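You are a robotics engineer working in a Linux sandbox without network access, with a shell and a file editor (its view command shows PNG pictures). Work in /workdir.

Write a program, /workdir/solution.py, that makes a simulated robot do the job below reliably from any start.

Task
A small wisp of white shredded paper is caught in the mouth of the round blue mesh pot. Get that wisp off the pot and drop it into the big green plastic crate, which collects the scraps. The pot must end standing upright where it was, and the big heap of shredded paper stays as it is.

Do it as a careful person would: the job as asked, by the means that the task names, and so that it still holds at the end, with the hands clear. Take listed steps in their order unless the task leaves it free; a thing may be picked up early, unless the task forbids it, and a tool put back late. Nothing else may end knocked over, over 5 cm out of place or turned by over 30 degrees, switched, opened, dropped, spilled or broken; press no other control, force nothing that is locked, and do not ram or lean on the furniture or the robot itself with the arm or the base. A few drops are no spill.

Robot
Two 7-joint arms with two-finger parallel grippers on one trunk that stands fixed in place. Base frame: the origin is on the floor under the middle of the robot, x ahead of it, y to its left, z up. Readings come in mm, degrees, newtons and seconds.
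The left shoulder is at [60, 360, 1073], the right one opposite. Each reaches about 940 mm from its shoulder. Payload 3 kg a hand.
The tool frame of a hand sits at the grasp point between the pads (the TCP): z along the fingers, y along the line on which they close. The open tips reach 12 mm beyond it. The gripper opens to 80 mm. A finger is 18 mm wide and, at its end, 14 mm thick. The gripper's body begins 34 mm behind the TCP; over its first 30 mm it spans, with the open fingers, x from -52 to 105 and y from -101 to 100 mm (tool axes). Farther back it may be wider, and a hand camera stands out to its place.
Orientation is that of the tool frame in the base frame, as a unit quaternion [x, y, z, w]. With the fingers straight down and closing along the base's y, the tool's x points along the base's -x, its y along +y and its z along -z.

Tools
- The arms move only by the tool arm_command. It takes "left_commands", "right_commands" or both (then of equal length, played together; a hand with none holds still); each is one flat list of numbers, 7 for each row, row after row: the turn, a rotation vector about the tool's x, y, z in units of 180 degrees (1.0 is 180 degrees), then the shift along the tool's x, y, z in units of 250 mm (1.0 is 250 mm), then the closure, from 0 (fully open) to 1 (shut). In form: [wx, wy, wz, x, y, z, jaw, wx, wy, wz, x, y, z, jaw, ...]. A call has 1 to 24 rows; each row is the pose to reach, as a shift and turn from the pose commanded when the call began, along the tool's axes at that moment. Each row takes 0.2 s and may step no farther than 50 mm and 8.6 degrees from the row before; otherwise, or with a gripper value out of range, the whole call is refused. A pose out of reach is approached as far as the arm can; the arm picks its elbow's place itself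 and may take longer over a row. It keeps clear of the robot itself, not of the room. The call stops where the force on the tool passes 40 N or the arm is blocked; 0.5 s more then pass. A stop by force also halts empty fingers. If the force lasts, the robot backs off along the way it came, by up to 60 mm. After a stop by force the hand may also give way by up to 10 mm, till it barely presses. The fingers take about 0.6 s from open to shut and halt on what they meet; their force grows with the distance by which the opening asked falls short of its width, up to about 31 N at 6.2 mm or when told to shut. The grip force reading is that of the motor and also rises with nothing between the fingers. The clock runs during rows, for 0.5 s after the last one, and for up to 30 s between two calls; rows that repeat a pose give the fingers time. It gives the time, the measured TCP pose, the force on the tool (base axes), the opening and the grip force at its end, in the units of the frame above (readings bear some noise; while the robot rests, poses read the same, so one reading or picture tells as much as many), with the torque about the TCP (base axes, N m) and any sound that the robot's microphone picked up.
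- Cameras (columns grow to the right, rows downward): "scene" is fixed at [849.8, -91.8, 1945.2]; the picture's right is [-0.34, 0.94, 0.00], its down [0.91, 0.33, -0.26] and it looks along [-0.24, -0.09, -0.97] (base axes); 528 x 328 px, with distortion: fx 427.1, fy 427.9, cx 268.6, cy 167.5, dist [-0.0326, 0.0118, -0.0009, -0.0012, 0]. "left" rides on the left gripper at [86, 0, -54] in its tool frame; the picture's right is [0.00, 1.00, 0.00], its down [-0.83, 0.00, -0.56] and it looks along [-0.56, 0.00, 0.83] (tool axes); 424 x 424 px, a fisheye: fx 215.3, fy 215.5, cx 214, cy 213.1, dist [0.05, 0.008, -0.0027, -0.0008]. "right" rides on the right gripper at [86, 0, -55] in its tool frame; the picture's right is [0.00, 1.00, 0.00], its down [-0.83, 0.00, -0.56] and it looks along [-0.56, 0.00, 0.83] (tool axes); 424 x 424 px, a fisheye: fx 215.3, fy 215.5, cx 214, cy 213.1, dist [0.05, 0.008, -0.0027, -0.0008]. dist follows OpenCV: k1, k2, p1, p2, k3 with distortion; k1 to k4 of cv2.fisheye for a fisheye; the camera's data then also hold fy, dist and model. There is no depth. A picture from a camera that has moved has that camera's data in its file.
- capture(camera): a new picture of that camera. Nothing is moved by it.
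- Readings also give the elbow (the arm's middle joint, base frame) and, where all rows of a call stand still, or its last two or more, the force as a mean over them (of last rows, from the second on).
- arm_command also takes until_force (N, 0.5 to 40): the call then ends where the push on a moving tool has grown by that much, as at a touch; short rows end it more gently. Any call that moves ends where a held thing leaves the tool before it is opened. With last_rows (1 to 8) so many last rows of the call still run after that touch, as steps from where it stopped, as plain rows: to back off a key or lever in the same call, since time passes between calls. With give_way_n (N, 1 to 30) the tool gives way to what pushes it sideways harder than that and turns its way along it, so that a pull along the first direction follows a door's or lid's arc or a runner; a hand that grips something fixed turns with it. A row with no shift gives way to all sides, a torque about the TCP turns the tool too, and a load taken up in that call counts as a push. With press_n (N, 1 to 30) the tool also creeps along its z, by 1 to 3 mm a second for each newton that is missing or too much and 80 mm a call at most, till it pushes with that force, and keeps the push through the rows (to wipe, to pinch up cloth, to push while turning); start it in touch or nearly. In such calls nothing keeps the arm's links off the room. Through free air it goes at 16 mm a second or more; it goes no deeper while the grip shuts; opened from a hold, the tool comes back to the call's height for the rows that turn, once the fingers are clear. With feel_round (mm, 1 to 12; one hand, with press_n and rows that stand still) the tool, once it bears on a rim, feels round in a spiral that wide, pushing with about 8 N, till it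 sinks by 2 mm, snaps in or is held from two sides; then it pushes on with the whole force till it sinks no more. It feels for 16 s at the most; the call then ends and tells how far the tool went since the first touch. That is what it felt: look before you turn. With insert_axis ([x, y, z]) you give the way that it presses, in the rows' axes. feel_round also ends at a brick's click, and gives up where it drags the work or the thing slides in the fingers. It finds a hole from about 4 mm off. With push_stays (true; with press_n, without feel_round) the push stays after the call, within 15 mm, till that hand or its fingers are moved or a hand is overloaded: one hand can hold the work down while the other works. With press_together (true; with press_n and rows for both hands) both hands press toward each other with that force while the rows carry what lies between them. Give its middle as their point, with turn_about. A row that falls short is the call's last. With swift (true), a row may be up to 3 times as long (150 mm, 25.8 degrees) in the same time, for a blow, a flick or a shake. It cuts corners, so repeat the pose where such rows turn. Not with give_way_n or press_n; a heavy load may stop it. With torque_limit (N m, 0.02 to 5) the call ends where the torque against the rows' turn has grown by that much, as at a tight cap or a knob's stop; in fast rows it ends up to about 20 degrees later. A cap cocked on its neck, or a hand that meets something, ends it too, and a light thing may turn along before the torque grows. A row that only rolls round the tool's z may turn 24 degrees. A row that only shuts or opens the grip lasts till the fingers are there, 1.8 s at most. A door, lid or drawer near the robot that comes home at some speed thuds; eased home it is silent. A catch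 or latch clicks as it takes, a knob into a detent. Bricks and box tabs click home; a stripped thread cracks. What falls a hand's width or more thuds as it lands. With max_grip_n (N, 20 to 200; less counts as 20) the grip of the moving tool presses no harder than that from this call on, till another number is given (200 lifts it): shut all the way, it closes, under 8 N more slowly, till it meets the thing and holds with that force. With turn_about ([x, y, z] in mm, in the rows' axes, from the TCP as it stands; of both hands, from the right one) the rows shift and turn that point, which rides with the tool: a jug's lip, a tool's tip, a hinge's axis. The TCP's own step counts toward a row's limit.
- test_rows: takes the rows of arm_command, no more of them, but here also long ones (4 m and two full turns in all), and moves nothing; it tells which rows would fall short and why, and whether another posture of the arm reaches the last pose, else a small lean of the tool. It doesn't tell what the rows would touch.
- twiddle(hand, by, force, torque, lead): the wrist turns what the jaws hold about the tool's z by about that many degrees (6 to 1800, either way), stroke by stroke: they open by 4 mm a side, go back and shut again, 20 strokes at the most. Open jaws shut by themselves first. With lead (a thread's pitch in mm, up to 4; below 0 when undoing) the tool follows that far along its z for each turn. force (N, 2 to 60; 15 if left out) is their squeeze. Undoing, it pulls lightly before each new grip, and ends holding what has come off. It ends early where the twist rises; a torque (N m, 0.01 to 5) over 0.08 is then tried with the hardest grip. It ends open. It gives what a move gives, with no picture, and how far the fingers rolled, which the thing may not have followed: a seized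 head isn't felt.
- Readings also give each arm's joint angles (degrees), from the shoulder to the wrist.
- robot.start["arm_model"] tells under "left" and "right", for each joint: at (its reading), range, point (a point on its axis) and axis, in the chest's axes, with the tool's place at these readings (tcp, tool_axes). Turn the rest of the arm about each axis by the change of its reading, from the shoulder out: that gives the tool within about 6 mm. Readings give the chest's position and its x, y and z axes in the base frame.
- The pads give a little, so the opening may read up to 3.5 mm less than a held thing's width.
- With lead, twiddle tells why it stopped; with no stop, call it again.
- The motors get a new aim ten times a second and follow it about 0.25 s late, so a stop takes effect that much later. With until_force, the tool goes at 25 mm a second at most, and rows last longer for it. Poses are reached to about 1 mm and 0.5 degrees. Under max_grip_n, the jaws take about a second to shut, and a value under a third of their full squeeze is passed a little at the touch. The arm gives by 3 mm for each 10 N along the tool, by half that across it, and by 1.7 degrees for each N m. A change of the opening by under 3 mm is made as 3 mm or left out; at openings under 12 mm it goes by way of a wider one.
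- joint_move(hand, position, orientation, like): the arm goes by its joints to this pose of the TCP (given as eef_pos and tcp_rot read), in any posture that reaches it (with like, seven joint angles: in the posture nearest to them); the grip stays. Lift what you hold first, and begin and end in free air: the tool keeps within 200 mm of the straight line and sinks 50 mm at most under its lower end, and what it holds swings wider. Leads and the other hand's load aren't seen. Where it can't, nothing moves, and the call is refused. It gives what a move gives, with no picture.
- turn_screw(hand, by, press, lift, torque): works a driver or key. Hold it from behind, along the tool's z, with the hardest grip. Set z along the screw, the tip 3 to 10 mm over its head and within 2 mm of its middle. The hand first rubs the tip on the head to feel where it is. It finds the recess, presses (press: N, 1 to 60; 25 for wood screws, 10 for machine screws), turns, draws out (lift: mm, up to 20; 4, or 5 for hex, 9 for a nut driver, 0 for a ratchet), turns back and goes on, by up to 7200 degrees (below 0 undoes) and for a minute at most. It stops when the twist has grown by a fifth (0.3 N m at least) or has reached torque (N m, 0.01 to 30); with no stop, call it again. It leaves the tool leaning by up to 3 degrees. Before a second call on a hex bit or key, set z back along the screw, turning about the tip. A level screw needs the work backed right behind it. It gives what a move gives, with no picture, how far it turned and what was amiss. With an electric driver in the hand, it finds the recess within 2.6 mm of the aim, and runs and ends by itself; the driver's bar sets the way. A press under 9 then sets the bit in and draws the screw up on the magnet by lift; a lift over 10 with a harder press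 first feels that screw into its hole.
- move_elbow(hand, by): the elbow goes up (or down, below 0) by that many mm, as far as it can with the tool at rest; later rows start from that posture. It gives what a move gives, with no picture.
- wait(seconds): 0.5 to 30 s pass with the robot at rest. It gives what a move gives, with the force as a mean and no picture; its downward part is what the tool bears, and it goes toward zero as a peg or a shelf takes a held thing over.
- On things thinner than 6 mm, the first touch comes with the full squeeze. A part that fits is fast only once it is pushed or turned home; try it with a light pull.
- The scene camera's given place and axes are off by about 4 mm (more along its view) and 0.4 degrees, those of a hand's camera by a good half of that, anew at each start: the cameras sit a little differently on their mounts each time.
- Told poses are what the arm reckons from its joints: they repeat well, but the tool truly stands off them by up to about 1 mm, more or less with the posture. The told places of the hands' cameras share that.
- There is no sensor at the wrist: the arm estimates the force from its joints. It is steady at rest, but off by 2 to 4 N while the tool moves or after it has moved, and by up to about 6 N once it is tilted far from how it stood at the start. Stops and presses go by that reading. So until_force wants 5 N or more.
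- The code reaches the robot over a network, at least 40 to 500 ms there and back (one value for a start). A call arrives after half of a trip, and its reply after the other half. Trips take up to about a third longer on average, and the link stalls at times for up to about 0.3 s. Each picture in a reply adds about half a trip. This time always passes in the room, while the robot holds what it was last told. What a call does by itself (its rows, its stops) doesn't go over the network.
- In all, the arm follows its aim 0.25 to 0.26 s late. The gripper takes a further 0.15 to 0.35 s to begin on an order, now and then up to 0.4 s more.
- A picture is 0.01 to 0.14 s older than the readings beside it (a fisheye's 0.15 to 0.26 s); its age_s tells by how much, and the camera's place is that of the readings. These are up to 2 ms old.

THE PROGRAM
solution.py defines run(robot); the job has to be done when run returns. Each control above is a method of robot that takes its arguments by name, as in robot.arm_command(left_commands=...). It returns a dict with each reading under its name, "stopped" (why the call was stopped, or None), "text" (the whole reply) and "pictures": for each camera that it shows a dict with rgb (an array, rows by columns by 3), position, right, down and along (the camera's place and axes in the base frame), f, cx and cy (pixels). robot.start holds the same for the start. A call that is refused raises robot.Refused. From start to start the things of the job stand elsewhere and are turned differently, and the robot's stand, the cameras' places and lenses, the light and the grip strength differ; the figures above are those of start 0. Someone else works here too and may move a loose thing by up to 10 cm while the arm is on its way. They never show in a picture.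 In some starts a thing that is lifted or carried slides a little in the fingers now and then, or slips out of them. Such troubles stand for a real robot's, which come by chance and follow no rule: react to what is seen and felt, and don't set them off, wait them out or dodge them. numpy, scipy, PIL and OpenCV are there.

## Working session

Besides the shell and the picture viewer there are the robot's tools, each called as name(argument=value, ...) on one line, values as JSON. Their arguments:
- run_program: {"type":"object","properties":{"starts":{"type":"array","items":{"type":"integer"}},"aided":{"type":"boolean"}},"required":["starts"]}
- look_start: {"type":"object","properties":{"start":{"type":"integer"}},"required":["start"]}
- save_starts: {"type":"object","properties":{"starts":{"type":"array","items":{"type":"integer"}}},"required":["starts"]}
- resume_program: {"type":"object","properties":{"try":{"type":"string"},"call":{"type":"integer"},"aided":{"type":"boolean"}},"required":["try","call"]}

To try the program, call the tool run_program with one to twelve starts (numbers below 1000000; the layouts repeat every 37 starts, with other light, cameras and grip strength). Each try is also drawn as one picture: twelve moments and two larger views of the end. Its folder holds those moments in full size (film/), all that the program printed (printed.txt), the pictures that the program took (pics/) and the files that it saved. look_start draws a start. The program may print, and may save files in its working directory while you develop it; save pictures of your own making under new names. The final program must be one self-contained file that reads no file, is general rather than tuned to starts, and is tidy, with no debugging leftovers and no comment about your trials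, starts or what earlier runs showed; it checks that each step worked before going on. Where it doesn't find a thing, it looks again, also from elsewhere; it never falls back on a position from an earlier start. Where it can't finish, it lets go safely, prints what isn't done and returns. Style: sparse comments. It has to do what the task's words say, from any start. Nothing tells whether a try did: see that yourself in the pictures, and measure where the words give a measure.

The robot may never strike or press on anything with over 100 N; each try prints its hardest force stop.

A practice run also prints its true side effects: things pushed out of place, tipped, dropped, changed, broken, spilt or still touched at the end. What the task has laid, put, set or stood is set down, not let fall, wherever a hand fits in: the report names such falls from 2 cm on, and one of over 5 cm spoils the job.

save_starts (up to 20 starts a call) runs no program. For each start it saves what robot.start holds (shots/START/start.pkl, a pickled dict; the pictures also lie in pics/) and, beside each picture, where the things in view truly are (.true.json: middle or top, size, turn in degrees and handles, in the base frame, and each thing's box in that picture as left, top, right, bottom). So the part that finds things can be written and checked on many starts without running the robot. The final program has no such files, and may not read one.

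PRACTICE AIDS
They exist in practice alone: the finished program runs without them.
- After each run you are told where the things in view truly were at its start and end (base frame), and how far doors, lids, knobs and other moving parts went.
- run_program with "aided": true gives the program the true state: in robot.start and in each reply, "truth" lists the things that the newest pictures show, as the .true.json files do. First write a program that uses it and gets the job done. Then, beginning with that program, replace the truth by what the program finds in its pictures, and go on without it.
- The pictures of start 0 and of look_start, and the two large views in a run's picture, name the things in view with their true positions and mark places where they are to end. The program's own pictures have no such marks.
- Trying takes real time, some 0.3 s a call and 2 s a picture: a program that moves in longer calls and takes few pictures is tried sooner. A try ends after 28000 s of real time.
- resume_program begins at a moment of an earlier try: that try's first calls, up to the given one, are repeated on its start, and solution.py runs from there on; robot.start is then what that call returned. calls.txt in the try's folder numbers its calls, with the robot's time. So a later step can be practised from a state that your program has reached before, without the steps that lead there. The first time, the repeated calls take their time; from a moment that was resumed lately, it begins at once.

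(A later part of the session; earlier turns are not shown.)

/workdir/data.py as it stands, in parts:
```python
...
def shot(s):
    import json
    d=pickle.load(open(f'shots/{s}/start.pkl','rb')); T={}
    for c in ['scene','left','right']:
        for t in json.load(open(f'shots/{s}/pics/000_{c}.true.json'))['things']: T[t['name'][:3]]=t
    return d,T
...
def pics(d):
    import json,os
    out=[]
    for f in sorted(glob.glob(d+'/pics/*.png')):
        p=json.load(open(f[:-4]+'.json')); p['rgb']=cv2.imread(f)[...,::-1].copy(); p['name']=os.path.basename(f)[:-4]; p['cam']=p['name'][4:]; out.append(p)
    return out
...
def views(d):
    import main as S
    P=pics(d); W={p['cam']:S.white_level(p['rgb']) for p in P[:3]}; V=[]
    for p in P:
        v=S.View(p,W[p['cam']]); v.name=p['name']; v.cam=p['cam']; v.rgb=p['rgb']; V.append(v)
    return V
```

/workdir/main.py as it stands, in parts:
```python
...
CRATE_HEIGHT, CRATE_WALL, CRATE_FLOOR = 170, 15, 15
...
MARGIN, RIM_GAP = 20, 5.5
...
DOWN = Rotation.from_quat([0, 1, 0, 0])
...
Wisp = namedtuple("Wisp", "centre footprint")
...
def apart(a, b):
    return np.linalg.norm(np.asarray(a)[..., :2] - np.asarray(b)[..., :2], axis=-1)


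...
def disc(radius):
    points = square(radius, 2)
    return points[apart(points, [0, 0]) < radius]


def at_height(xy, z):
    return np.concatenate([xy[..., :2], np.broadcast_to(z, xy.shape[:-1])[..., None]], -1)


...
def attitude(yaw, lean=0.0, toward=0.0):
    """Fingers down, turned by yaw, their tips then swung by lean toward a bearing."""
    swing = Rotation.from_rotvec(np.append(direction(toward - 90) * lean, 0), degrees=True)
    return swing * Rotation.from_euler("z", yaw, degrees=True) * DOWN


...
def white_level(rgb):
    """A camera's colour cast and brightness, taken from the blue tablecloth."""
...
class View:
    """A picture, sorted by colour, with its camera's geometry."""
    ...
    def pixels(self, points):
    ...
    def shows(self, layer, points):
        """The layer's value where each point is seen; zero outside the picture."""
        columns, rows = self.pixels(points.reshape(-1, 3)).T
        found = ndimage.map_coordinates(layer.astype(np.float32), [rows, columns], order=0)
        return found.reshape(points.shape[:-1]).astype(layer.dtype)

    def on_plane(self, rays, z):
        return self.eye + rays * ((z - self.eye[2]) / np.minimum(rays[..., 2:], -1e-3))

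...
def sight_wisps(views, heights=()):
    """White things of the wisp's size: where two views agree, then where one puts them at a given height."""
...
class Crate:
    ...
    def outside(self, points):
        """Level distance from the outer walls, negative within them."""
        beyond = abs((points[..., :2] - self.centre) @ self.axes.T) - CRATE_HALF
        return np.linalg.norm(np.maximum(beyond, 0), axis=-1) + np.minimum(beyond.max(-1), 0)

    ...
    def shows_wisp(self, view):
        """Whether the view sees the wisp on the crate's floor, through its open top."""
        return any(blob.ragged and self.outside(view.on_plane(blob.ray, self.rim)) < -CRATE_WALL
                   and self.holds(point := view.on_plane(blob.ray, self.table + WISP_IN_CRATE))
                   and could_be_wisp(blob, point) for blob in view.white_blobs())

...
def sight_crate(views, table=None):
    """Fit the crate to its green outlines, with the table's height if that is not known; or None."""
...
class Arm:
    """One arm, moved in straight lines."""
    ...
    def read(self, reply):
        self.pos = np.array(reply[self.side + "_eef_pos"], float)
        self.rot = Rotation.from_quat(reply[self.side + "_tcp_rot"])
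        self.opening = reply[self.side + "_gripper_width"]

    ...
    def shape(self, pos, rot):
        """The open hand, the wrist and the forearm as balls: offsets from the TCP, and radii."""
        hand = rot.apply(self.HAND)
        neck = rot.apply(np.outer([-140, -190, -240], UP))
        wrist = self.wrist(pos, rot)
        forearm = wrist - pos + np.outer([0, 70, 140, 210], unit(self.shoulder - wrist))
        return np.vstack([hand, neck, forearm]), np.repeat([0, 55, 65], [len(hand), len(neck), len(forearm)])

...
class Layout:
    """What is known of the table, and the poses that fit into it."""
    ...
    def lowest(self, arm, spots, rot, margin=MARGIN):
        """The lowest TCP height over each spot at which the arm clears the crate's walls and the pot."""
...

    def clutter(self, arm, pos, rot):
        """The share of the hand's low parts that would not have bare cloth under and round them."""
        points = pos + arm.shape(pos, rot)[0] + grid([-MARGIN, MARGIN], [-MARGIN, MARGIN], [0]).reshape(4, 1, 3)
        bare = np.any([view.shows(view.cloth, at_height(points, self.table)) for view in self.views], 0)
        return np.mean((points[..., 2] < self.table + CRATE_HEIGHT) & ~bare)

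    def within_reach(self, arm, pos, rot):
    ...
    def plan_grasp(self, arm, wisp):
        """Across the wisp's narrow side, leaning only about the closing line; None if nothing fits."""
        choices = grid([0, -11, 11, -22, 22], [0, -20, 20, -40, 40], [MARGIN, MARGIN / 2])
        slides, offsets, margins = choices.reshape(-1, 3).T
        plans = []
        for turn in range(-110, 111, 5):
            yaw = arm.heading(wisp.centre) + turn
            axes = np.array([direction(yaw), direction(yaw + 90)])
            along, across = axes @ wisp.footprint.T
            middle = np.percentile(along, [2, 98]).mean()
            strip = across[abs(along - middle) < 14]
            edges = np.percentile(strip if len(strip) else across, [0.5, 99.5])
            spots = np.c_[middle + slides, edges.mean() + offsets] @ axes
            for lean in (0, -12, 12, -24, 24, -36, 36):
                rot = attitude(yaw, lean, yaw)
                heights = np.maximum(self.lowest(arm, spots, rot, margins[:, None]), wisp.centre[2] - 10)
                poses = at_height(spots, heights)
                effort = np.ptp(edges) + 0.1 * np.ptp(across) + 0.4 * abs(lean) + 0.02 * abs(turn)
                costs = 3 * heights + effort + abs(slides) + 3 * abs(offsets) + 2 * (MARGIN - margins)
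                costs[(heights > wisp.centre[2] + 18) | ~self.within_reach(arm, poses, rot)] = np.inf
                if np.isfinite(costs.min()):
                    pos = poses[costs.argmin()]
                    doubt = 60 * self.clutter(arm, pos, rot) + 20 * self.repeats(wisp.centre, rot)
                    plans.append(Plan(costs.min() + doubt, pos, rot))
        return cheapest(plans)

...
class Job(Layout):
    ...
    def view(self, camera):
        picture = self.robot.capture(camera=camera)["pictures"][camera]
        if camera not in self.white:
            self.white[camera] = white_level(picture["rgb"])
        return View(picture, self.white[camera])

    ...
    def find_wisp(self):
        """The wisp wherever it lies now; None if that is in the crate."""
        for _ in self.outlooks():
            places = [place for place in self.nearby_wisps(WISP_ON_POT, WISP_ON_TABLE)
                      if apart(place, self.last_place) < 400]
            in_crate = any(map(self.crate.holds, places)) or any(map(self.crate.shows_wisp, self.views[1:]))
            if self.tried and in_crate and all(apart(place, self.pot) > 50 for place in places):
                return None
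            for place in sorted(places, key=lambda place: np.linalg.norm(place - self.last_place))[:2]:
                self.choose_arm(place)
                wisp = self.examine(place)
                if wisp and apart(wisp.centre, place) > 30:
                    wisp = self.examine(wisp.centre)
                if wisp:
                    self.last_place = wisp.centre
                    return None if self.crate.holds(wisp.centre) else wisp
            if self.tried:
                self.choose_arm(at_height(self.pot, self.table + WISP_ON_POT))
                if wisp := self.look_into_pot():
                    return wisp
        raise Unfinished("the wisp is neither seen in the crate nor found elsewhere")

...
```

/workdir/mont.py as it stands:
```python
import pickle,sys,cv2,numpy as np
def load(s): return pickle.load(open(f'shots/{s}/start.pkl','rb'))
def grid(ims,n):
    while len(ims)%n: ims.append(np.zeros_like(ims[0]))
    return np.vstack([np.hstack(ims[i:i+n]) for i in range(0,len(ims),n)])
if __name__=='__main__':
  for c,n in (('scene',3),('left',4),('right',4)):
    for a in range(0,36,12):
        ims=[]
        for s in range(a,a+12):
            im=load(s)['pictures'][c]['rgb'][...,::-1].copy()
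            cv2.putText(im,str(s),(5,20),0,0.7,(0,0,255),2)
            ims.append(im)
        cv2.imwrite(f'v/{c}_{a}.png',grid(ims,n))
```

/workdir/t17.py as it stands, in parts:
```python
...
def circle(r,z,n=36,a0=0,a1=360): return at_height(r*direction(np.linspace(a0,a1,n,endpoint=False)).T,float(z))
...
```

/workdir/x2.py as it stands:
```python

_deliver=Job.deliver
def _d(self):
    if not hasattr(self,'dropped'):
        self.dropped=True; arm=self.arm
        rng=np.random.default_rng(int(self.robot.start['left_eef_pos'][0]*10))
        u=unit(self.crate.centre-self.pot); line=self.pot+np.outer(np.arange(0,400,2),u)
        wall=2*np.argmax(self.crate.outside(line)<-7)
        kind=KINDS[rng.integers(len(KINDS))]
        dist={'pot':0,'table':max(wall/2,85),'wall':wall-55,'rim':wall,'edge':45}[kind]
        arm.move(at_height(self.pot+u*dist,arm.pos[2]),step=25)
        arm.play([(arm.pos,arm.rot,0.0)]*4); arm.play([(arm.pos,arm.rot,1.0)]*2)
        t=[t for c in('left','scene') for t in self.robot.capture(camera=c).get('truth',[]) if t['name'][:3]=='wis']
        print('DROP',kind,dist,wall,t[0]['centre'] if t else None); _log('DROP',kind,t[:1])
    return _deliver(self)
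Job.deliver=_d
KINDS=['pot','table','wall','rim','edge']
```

```bash
cd /workdir && echo == 210; sed -n '/DROP/,$p' runs/032_start210/log.txt | grep -v -E "sight_pot|track_pot" | cut -c1-230 | sed -n 1,90p; tail -n 25 runs/032_start208/calls.txt | cut -c1-150; sed -n 40,60p data.py
```

```text
== 210
DROP edge [{'name': 'wisp of shredded paper', 'centre': [786.0, 157.0, 774.0], 'corners': [[818.0, 121.0, 783.0], [806.0, 203.0, 764.0], [749.0, 191.0, 779.0], [771.0, 112.0, 771.0]], 'top_z': 799.0}]
   look_round -> True crate [ 732.1 -115.2] 157.7 table 760.1 pot [683.9 160.6] 0.9s
   plan_drop left -> Plan(695,[676.5 -92.5 810.1],[-110.3    0.    -0. ])  0.6s
   plan_drop left -> Plan(695,[676.5 -92.5 810.1],[-110.3    0.    -0. ])  0.6s
98.5 left [ 675.6  -92.3 1034.8] [-110.4    0.2    0. ] F [0.6, -0.6, 1.1] w 0.0 
   look_round -> True crate [ 733.9 -113.3] 157.8 table 760.1 pot [683.9 160.6] 0.5s
   holding -> False  0.0s
   holding -> False  0.0s
105.2 left [ 675.6  -92.2 1035.3] [-110.4    0.1   -0.1] F [0.4, -0.6, 0.3] w 80.0 
   look_round -> True crate [ 733.8 -113.3] 157.8 table 760.1 pot [683.9 160.6] 0.4s
   nearby_wisps 108 20 -> [[804.2 140.1 868.1],[787.6 151.2 780.1]]  0.0s
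   plan_grasp left Wisp([804.2 140.1 868.1]) -> Plan(2657,[804.2 140.1 858.1],[-86.5  -0.7 -12. ])  1.1s
   plan_drop left -> Plan(684,[678.3 -90.6 810.1],[-110.1    0.    -0. ])  0.6s
   plan_grasp right Wisp([804.2 140.1 868.1]) -> None  0.8s
112.4 left [ 790.6   54.8 1035.4] [-105.9   -9.6   -3. ] F [-0.4, 0.5, -0.7] w 80.0 
114.9 left [ 816.5  151.  1035.2] [-105.4   -9.6   -2.8] F [1.0, 0.2, 1.2] w 80.0 
   look_round -> True crate [ 730.2 -115. ] 157.6 table 760.1 pot [681.9 157.6] 0.6s
   examine [804.2 140.1 868.1] -> Wisp([789.8 153.8 769.7])  1.0s
   plan_grasp left Wisp([789.8 153.8 769.7]) -> Plan(2446,[798.8 150.7 774.1],[-45.8   0.   -0. ])  0.8s
122.3 left [ 798.   150.8 1035.2] [-45.8   0.   -0.1] F [1.7, -0.4, 0.4] w 80.0 
   look_round -> True crate [ 731.9 -113.6] 157.7 table 760.1 pot [684.9 159.6] 0.6s
127.7 left [799.6 150.9 930.1] [-45.8   0.   -0.1] F [-0.1, -0.2, -0.5] w 80.0 
133.1 left [799.9 150.7 852.7] [-45.7  -0.5   0.4] F [1.6, 0.0, 1.9] w 80.0 stopped in row 19 (left hand): the force on the tool changed by as much as was asked; the commanded pose now lies on the row's line, as far along as the t
136.2 left [ 800.2  151.7 1035.3] [-45.6  -0.    0.1] F [0.0, 0.7, 1.1] w 80.0 
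   holding -> False  0.0s
   look_round -> True crate [ 731.9 -113.4] 157.7 table 760.1 pot [683.9 159.6] 0.9s
   nearby_wisps 108 20 -> [[776.6 173.3 868.1],[790.6 157.4 780.1],[ 796.8 -480.2  780.1]]  0.1s
   plan_grasp left Wisp([790.6 157.4 780.1]) -> Plan(2437,[798.5 165.1 774.1],[44.5  0.  -0. ])  0.9s
   plan_drop left -> Plan(698,[676.4 -90.6 810.1],[-50.2   0.   -0. ])  0.7s
   plan_grasp right Wisp([790.6 157.4 780.1]) -> None  0.8s
144.3 left [ 772.9   73.2 1034.4] [-102.5   -0.1    0.1] F [1.5, 0.0, 0.3] w 80.0 
146.8 left [ 792.9  171.5 1034.7] [-102.3   -0.1   -0.1] F [0.5, -0.1, 0.9] w 80.0 
   look_round -> True crate [ 730.7 -114.6] 157.2 table 760.1 pot [681.9 157.6] 0.6s
   examine [790.6 157.4 780.1] -> Wisp([790.7 153.  770.1])  1.1s
   plan_grasp left Wisp([790.7 153.  770.1]) -> Plan(2466,[799.2 148.7 774.1],[-45.8   0.   -0. ])  0.8s
154.2 left [ 799.   148.2 1035.1] [-45.6   0.3   0.1] F [0.0, 0.5, -0.6] w 80.0 
   look_round -> True crate [ 732.  -113.6] 157.6 table 760.1 pot [683.9 159.6] 0.7s
159.5 left [800.  149.8 930.3] [-45.8   0.3   0.1] F [1.2, 0.6, 1.1] w 80.0 
164.8 left [800.6 148.3 853.5] [-45.5   0.1   0.2] F [-0.1, -0.4, 1.0] w 80.0 stopped in row 18 (left hand): the force on the tool changed by as much as was asked; the commanded pose now lies on the row's line, as far along as the
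168.0 left [ 800.2  148.2 1034.6] [-45.5   0.2   0.1] F [0.3, 0.2, 0.7] w 80.0 
   holding -> False  0.0s
   look_round -> True crate [ 731.6 -113.5] 157.6 table 760.1 pot [683.9 160.6] 0.9s
   nearby_wisps 108 20 -> [[776.3 172.2 868.1],[790.3 157.2 780.1]]  0.1s
   plan_grasp left Wisp([790.3 157.2 780.1]) -> Plan(2436,[798.8 164.2 774.1],[39.5  0.  -0. ])  1.2s
   plan_drop left -> Plan(698,[676.2 -90.7 810.1],[-50.2   0.   -0. ])  0.7s
   plan_grasp right Wisp([790.3 157.2 780.1]) -> None  0.9s
176.6 left [ 772.1   73.5 1035.2] [-102.2   -0.1    0.1] F [-0.8, 0.3, 0.5] w 80.0 
179.1 left [ 793.3  171.3 1034.3] [-102.2    0.    -0.2] F [0.1, 0.3, 0.5] w 80.0 
   look_round -> True crate [ 730.6 -114.9] 157.5 table 760.1 pot [680.9 157.6] 0.7s
   examine [790.3 157.2 780.1] -> Wisp([790.7 153.2 769.2])  1.1s
   plan_grasp left Wisp([790.7 153.2 769.2]) -> Plan(2467,[798.6 166.5 774.1],[44.2  0.  -0. ])  0.8s
189.0 left [ 798.9  166.1 1035.6] [44.  -0.1  0. ] F [0.2, 0.9, 0.3] w 80.0 
   look_round -> True crate [ 730.7 -109.4] 157.6 table 760.1 pot [679.9 161.6] 0.6s
194.3 left [798.2 166.5 929.7] [43.9 -0.  -0.1] F [0.3, 1.2, 1.2] w 80.0 
200.3 left [798.7 166.6 822.4] [43.9 -0.2 -0.2] F [0.0, -0.6, 1.6] w 80.0 
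203.5 left [798.2 166.9 774.7] [43.9 -0.  -0.1] F [0.2, 0.1, 1.7] w 80.0 
206.0 left [797.9 167.  774.6] [43.9  0.  -0. ] F [0.1, 0.1, 1.2] w 60.1 
215.7 left [797.8 167.1 774.7] [43.9  0.   0.1] F [0.5, 0.1, 1.4] w 1.7 
218.9 left [798.  167.1 799.6] [43.9  0.   0.1] F [-0.9, 0.4, 0.1] w 1.7 
222.3 left [798.2 167.2 829.4] [43.9  0.   0.1] F [-0.1, 0.2, 0.0] w 1.7 
228.4 left [ 798.3  166.8 1004.2] [43.9  0.   0.1] F [0.2, 0.8, 0.0] w 1.7 
230.3 left [ 798.5  167.3 1035. ] [43.9  0.   0.1] F [0.4, 0.5, -0.1] w 1.7 
   holding -> True  0.0s
   look_round -> True crate [ 730.5 -109.4] 157.6 table 760.1 pot [679.9 161.6] 0.6s
   plan_drop left -> Plan(698,[675.  -86.6 810.1],[40.  0. -0.])  0.6s
   plan_drop left -> Plan(698,[675.  -86.6 810.1],[40.  0. -0.])  0.6s
237.6 left [ 674.7  -86.3 1034.6] [40.2 -0.  -0.1] F [0.3, -0.4, 0.4] w 1.7 
   look_round -> True crate [ 731.2 -107.3] 157.9 table 760.1 pot [679.9 161.6] 0.4s
   holding -> True  0.0s
245.4 left [674.9 -87.  925.2] [40.2 -0.  -0.1] F [0.1, -0.1, 0.3] w 1.7 
250.7 left [675.3 -85.9 814.8] [40.2 -0.  -0.1] F [0.4, 0.0, 1.3] w 1.7 
252.2 left [674.9 -86.5 810. ] [40.2 -0.  -0.1] F [-0.3, -0.2, 1.8] w 1.7 
255.9 left [674.8 -86.4 809.9] [40.2 -0.  -0.1] F [-0.4, -0.2, 1.9] w 79.8 
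259.5 left [ 675.3  -86.8 1036. ] [40.2 -0.  -0.1] F [-0.1, 1.7, 0.6] w 79.8 
   holding -> False  0.0s
   look_round -> True crate [ 730.9 -108. ] 157.6 table 760.1 pot [679.9 161.6] 0.9s
   nearby_wisps 108 20 -> [[ 652.2 -131.   868.1],[ 668.7 -126.8  780.1]]  0.1s
267.2 left [ 678.   175.6 1034.9] [-79.4  -0.1  -0.1] F [0.8, -0.1, 1.3] w 79.8 
272.0 left [ 401.1  520.1 1224.8] [-0.1  0.3  0.1] F [0.5, -0.5, 1.1] w 79.8 
   check_pot -> None  0.2s
37 55.4 s capture
38 57.8 s arm_command
39 57.9 s capture
40 61.5 s arm_command
41 64.6 s arm_command
42 66.6 s arm_command
43 68.3 s arm_command
44 68.4 s capture
45 68.5 s capture
46 68.6 s capture
47 68.7 s capture
48 68.8 s capture
49 72.7 s arm_command
50 72.8 s capture
51 72.9 s capture
52 73.0 s capture
53 73.6 s capture
54 73.7 s capture
55 76.8 s arm_command
56 76.8 s capture
57 76.9 s capture
58 77.0 s capture
59 81.2 s arm_command
60 81.2 s capture
61 85.0 s arm_command
    for p in P:
        v=S.View(p,W[p['cam']]); v.name=p['name']; v.cam=p['cam']; v.rgb=p['rgb']; V.append(v)
    return V
```

```bash
cd /workdir && cat > t34.py <<'EOF'
import cv2,numpy as np,main as S,data
from mont import grid
ims=[]
def mark(v,pts=()):
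    im=v.rgb[...,::-1].copy()
    for p in pts:
        u=v.pixels(np.array([p],float))[0]; cv2.circle(im,tuple(int(x) for x in u),16,(0,0,255),1)
    cv2.putText(im,v.name,(5,20),0,0.6,(0,0,255),2)
    out=np.zeros((424,528,3),np.uint8); out[:im.shape[0],:im.shape[1]]=im; return out
V=data.views('runs/032_start208'); print([v.name for v in V[-9:]])
i=max(k for k,v in enumerate(V) if v.cam=='scene')
for v in V[i:i+3]: ims.append(mark(v,[(511.5,-251.6,780.3),(592.7,50.8,780.3)]))
V=data.views('runs/032_start202'); print([v.name for v in V])
for v in V:
    if v.name[:3] in('051','052','053','054','055','056','057') and v.cam=='left': ims.append(mark(v))
cv2.imwrite('v/f.png',grid(ims[:6],3))
EOF
python t34.py; sed -n 44,60p runs/032_start202/calls.txt
```

```text
['058_scene', '059_left', '060_right', '061_left', '062_left', '064_scene', '065_left', '066_right', '068_left']
['000_left', '000_right', '000_scene', '001_scene', '002_left', '003_right', '004_scene', '005_left', '006_right', '010_scene', '011_left', '012_right', '019_scene', '020_left', '021_right', '024_left', '026_left', '027_scene', '028_left', '029_right', '031_scene', '032_left', '033_right', '035_left', '041_left', '043_left', '045_left', '051_left', '053_scene', '054_scene', '055_left', '056_right', '059_scene', '060_left', '061_right', '062_left', '069_scene', '070_left', '071_right', '074_left', '076_scene', '077_left', '078_right', '081_left', '083_scene', '084_left', '085_right', '088_left', '092_scene', '093_left', '094_right', '098_left', '101_scene', '102_left', '103_right', '106_left', '110_scene', '111_left', '112_right', '116_left', '118_scene', '119_left', '120_right', '122_left']
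44 65.6 s capture
45 65.7 s capture
46 65.8 s capture
47 66.0 s capture
48 66.1 s capture
49 72.2 s arm_command
50 72.3 s capture
51 72.4 s capture
52 72.6 s capture
53 73.2 s capture
54 78.4 s arm_command
55 81.4 s arm_command
56 84.0 s arm_command
57 86.5 s arm_command
58 86.6 s capture
59 86.8 s capture
60 86.9 s capture
```

View /workdir/v/f.png

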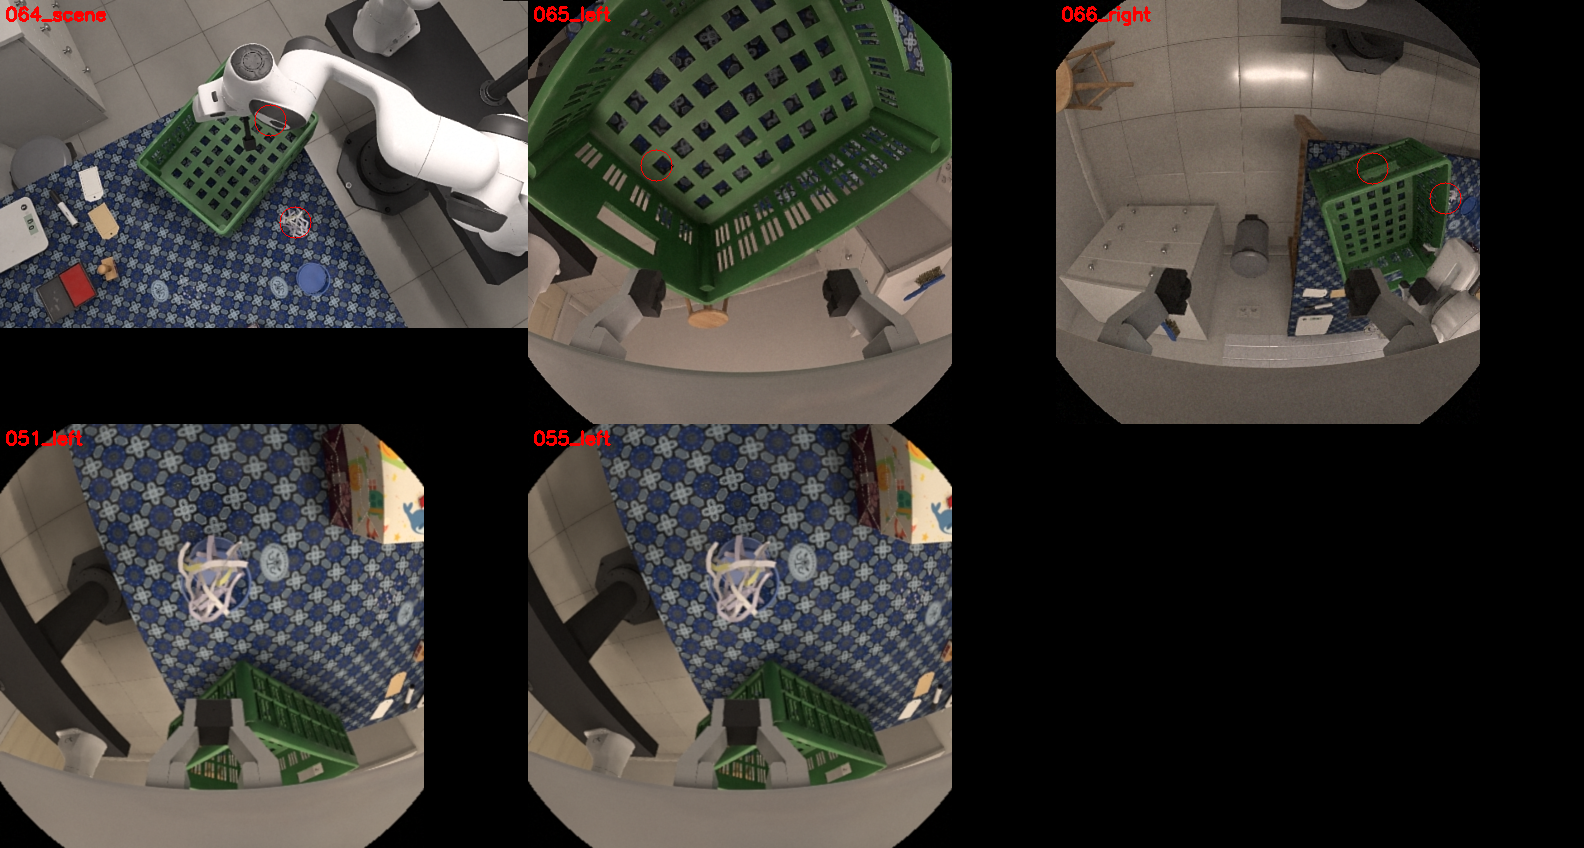

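```bash
cd /workdir && cat > t35.py <<'EOF'
# all "holding" pictures: single hand captures with shut jaws
import glob,cv2,numpy as np,main as S,data,re
from scipy.spatial.transform import Rotation
from mont import grid
V=data.views('runs/032_start202'); ims=[]
def pts(v):
    # tool frame from the camera's
    C=np.array([[0,1,0],[-0.83,0,-0.56],[-0.56,0,0.83]]); R=v.axes.T@C
    pos=v.eye-R@S.HAND_CAMERA
    return pos+S.grid(range(20,36,3),range(-15,16,3),[0,5]).reshape(-1,3)@R.T
for v in V:
    if v.name in('045_left','051_left','062_left'):
        im=v.rgb[...,::-1].copy(); p=pts(v)
        for u in v.pixels(p)[::3]: im[int(u[1]),int(u[0])]=(0,0,255)
        print(v.name,v.shows(v.pale,p).mean()); ims.append(im)
ims+= [np.dstack([v.pale*255]*3).astype(np.uint8) for v in V if v.name in('045_left','051_left','062_left')]
cv2.imwrite('v/f.png',grid(ims,3))
EOF
python t35.py; grep -h -B1 "holding -> True" runs/03[12]_*/log.txt runs/026_*/log.txt runs/025_*/log.txt 2>/dev/null | grep -o " w [0-9.]*" | sort -k2 -n | uniq -c | tr '\n' ';'
```

```text
045_left 0.4696969696969697
051_left 0.015151515151515152
062_left 0.42424242424242425
      3  w 0.0;      1  w 1.0;      1  w 1.6;      1  w 1.7;      3  w 1.8;      1  w 2.0;      1  w 2.1;      1  w 2.2;      1  w 2.3;      2  w 2.6;      1  w 2.7;      5  w 2.8;      1  w 3.0;      3  w 3.1;      7  w 3.2;      1  w 3.3;      4  w 3.4;      4  w 3.5;      3  w 3.6;      3  w 3.7;      6  w 3.8;      1  w 3.9;      2  w 4.0;      1  w 4.1;      3  w 4.2;      1  w 4.4;      1  w 4.5;
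```

View /workdir/v/f.png

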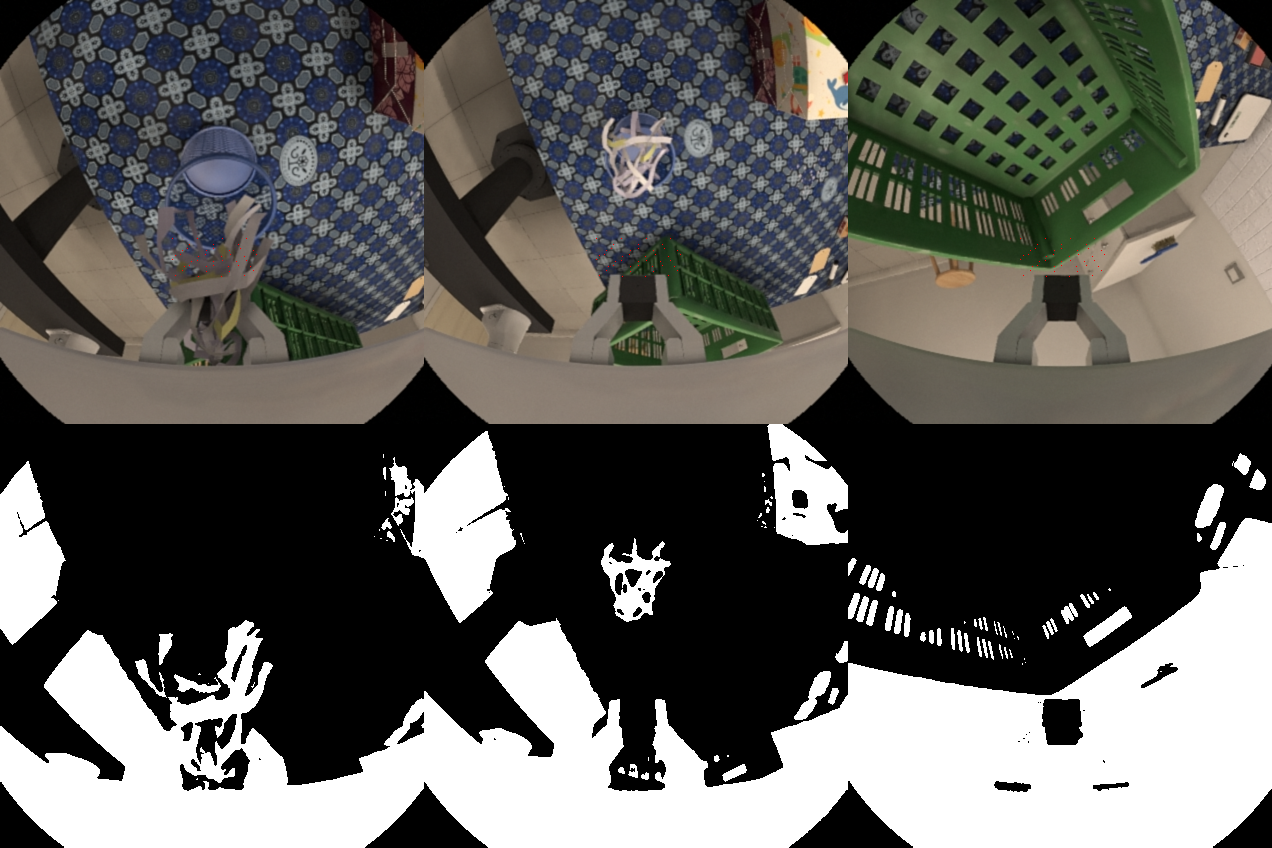

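```bash
cd /workdir && cat > t36.py <<'EOF'
import glob,numpy as np,main as S,data
ok=0;n=0
for d in sorted(glob.glob('runs/02[789]_*')+glob.glob('runs/030_*')):
    P=data.pics(d); W={p['cam']:S.white_level(p['rgb']) for p in P[:3]}
    i=max(k for k,p in enumerate(P) if p['cam']=='scene')
    V=[S.View(p,W[p['cam']]) for p in P[i:i+3]]
    c=S.sight_crate(V,760.); r=[c.shows_wisp(v) for v in V[1:]]; n+=1; ok+=any(r)
    if not any(r): print(d,r,P[i]['name'])
print(ok,n)
EOF
python t36.py
cat > t37.py <<'EOF'
import numpy as np,main as S,data,cv2
from mont import grid
V=data.views('runs/032_start210'); print([v.name for v in V][34:62])
d,T=data.shot(210%37); print({k:(t['centre'],t['size']) for k,t in T.items()})
EOF
python t37.py; grep -l "red bow" shots/*/pics/*.true.json | head -1 | xargs cat | python -c "
import json,sys
for t in json.load(sys.stdin)['things']: print(t['name'],t['centre'],t['size'],t['yaw'],t['foot_top_z'])"
```

```text
37 37
['064_right', '065_left', '066_left', '069_scene', '070_left', '071_right', '074_left', '076_left', '077_scene', '078_left', '079_right', '082_scene', '083_left', '084_right', '086_left', '090_scene', '091_left', '092_right', '095_left', '097_left', '098_scene', '099_left', '100_right', '102_scene', '103_left', '104_right', '106_left', '110_scene']
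{'wis': ([680.0, 160.0, 865.0], [76.0, 67.0, 22.0]), 'del': ([731.0, -110.0, 845.0], [400.0, 300.0, 170.0]), 'pen': ([680.0, 160.0, 809.0], [80.0, 80.0, 98.0])}
wisp of shredded paper [630.0, 160.0, 865.0] [76.0, 67.0, 22.0] -90.0 [854.0, 876.0]
delivery crate [697.0, -276.0, 845.0] [400.0, 300.0, 170.0] -152.0 [760.0, 930.0]
pen pot [630.0, 160.0, 809.0] [80.0, 80.0, 98.0] -90.0 [760.0, 858.0]
gift with a red bow [910.0, 257.0, 859.0] [140.0, 181.0, 71.0] -89.0 [824.0, 895.0]
```

```bash
cd /workdir && cat > t37.py <<'EOF'
import numpy as np,main as S,data,cv2
V={v.name:v for v in data.views('runs/032_start210')}
d,T=data.shot(210%37)
class R: start=d
L=S.Layout(); L.table=760.; L.crate=S.Crate(730.2,-115,157.6,760.); L.pot=np.array([681.9,157.6])
L.views=[V[k] for k in('077_scene','078_left','079_right','074_left','076_left')]
arm=S.Arm(R,'left')
def clutter2(pos,rot):
    points = pos + arm.shape(pos, rot)[0] + S.grid([-20, 20], [-20, 20], [0]).reshape(4, 1, 3)
    bare = np.any([view.shows(view.cloth, S.at_height(points, L.table)) for view in L.views], 0)
    far=(S.apart(points,pos)>70)&(L.crate.outside(points)>20)&(S.apart(points,L.pot)>60)
    return np.mean((points[..., 2] < L.table + 170) & ~bare & far)
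for yaw in range(-120,100,15):
    pos=np.array([799,155,774.]); rot=S.attitude(yaw)
    print(yaw,round(L.clutter(arm,pos,rot),3),round(clutter2(pos,rot),3),L.lowest(arm,pos[None,:2],rot,10).round())
EOF
python t37.py
```

```text
-120 0.124 0.02 [830.]
-105 0.125 0.0 [852.]
-90 0.118 0.026 [852.]
-75 0.12 0.013 [852.]
-60 0.147 0.036 [830.]
-45 0.132 0.021 [774.]
-30 0.138 0.021 [822.]
-15 0.124 0.016 [822.]
0 0.137 0.0 [822.]
15 0.109 0.0 [822.]
30 0.1 0.0 [822.]
45 0.128 0.0 [804.]
60 0.116 0.0 [830.]
75 0.133 0.0 [852.]
90 0.122 0.026 [852.]
```

```bash
cd /workdir && python - <<'EOF'
s=open('main_v4.py').read()
def rep(a,b):
    global s
    assert s.count(a)==1,a
    s=s.replace(a,b)
rep('''    def clutter(self, arm, pos, rot):
        """The share of the hand's low parts that would not have bare cloth under and round them."""
''','''    def clutter(self, arm, pos, rot, spare=0):
        """How deep the hand dips, on average, where neither cloth nor crate is seen; not within spare of pos."""
''')
rep('''        return np.mean((points[..., 2] < self.table + CRATE_HEIGHT) & ~bare)
''','''        unknown = ~bare & (self.crate.outside(points) > MARGIN) & (apart(points, pos) >= spare)
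        return np.mean(unknown * np.maximum(self.crate.rim - points[..., 2], 0))
''')
rep('doubt = 60 * self.clutter(arm, pos, rot) + 20','doubt = 25 * self.clutter(arm, pos, rot, spare=70) + 20')
rep('''                      if apart(place, self.last_place) < 400]
            in_crate = any(map(self.crate.holds, places)) or any(map(self.crate.shows_wisp, self.views[1:]))
''','''                      if min(apart(place, self.last_place), apart(place, self.pot)) < 400]
            # Only the hands' cameras count: from afar, a white part of the arm can pass for the wisp.
            in_crate = any(map(self.crate.shows_wisp, self.views[1:]))
''')
open('main.py','w').write(s)
EOF
awk 'length>120' main.py | wc -l
cat > t37.py <<'EOF'
import numpy as np,main as S,main_v3 as A,data,glob
V={v.name:v for v in data.views('runs/032_start210')}
d,T=data.shot(210%37)
class R: start=d
L=S.Layout(); L.table=760.; L.crate=S.Crate(730.2,-115,157.6,760.); L.pot=np.array([681.9,157.6])
L.views=[V[k] for k in('077_scene','078_left','079_right','074_left','076_left')]
arm=S.Arm(R,'left')
print([(yaw,round(25*L.clutter(arm,np.array([799,155,774.]),S.attitude(yaw),70))) for yaw in range(-120,100,15)])
f=lambda p:p and (round(p.cost),p.pos.round(),(p.rot*S.DOWN.inv()).as_euler('zyx',degrees=True).round())
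w=S.Wisp(np.array([789.8,153.8,769.7]),np.array([789.8,153.8])+S.disc(38)); print(f(L.plan_grasp(arm,w)))
# the normal grasp, old against new, from real pictures
for r in sorted(glob.glob('runs/029_*')):
    P=data.views(r); i=next(k for k in range(6,len(P)) if P[k].cam==P[k+1].cam!='scene' and P[k+2].cam=='scene')
    st=int(r.split('start')[-1]); d,T=data.shot(st%37); R.start=d; out=[]
    c,b=min(S.sight_wisps(P[i:i+2]),key=lambda s:S.apart(s.centre,T['wis']['centre']))
    for M in (A,S):
        L=M.Layout(); L.table=760.; L.crate=M.Crate(*T['del']['centre'][:2],T['del']['yaw'],760.); L.pot=np.array(T['wis']['centre'][:2]); L.views=P[i:i+5]
        out.append(f(L.plan_grasp(M.Arm(R,P[i].cam),M.Wisp(c,b.view.on_plane(b.rays,c[2])[:,:2]))))
    print(st,*out)
EOF
python t37.py
```

```text
0
[(-120, 45), (-105, 0), (-90, 45), (-75, 23), (-60, 65), (-45, 38), (-30, 38), (-15, 22), (0, 0), (15, 0), (30, 0), (45, 0), (60, 0), (75, 0), (90, 45)]
(2435, array([798., 161., 774.]), array([39.,  0., -0.]))
1024 (2707, array([673., 156., 876.]), array([-108.,    0.,   -0.])) (2707, array([673., 156., 876.]), array([-108.,    0.,   -0.]))
1025 (2711, array([673., 156., 876.]), array([-103.,    0.,   -0.])) (2711, array([673., 156., 876.]), array([-103.,    0.,   -0.]))
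1026 (2709, array([676., 208., 876.]), array([-104.,    0.,   -0.])) (2709, array([676., 208., 876.]), array([-104.,    0.,   -0.]))
1027 (2708, array([625., 158., 876.]), array([-104.,    0.,   -0.])) (2708, array([625., 158., 876.]), array([-104.,    0.,   -0.]))
1028 (2709, array([675., 207., 876.]), array([-104.,    0.,   -0.])) (2709, array([675., 207., 876.]), array([-104.,    0.,   -0.]))
1029 (2719, array([677., 107., 877.]), array([-107.,    4.,  -11.])) (2719, array([677., 107., 877.]), array([-107.,    4.,  -11.]))
1030 (2709, array([624., 206., 876.]), array([-105.,    0.,   -0.])) (2709, array([624., 206., 876.]), array([-105.,    0.,   -0.]))
1031 (2711, array([623., 160., 876.]), array([-99.,   0.,  -0.])) (2711, array([623., 160., 876.]), array([-99.,   0.,  -0.]))
1032 (2707, array([722., 213., 876.]), array([73.,  0., -0.])) (2707, array([722., 213., 876.]), array([73.,  0., -0.]))
1033 (2710, array([626., 209., 876.]), array([-100.,    0.,   -0.])) (2710, array([626., 209., 876.]), array([-100.,    0.,   -0.]))
1034 (2707, array([725., 157., 876.]), array([-102.,    0.,   -0.])) (2707, array([725., 157., 876.]), array([-102.,    0.,   -0.]))
1035 (2705, array([619., 211., 876.]), array([-105.,    0.,   -0.])) (2705, array([619., 211., 876.]), array([-105.,    0.,   -0.]))
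```

```bash
cd /workdir && cp main.py main_v5.py && python dev.py x2.py && tail -n 2 solution.py
```

```text
Job.deliver=_d
KINDS=['pot','table','wall','rim','edge']
```

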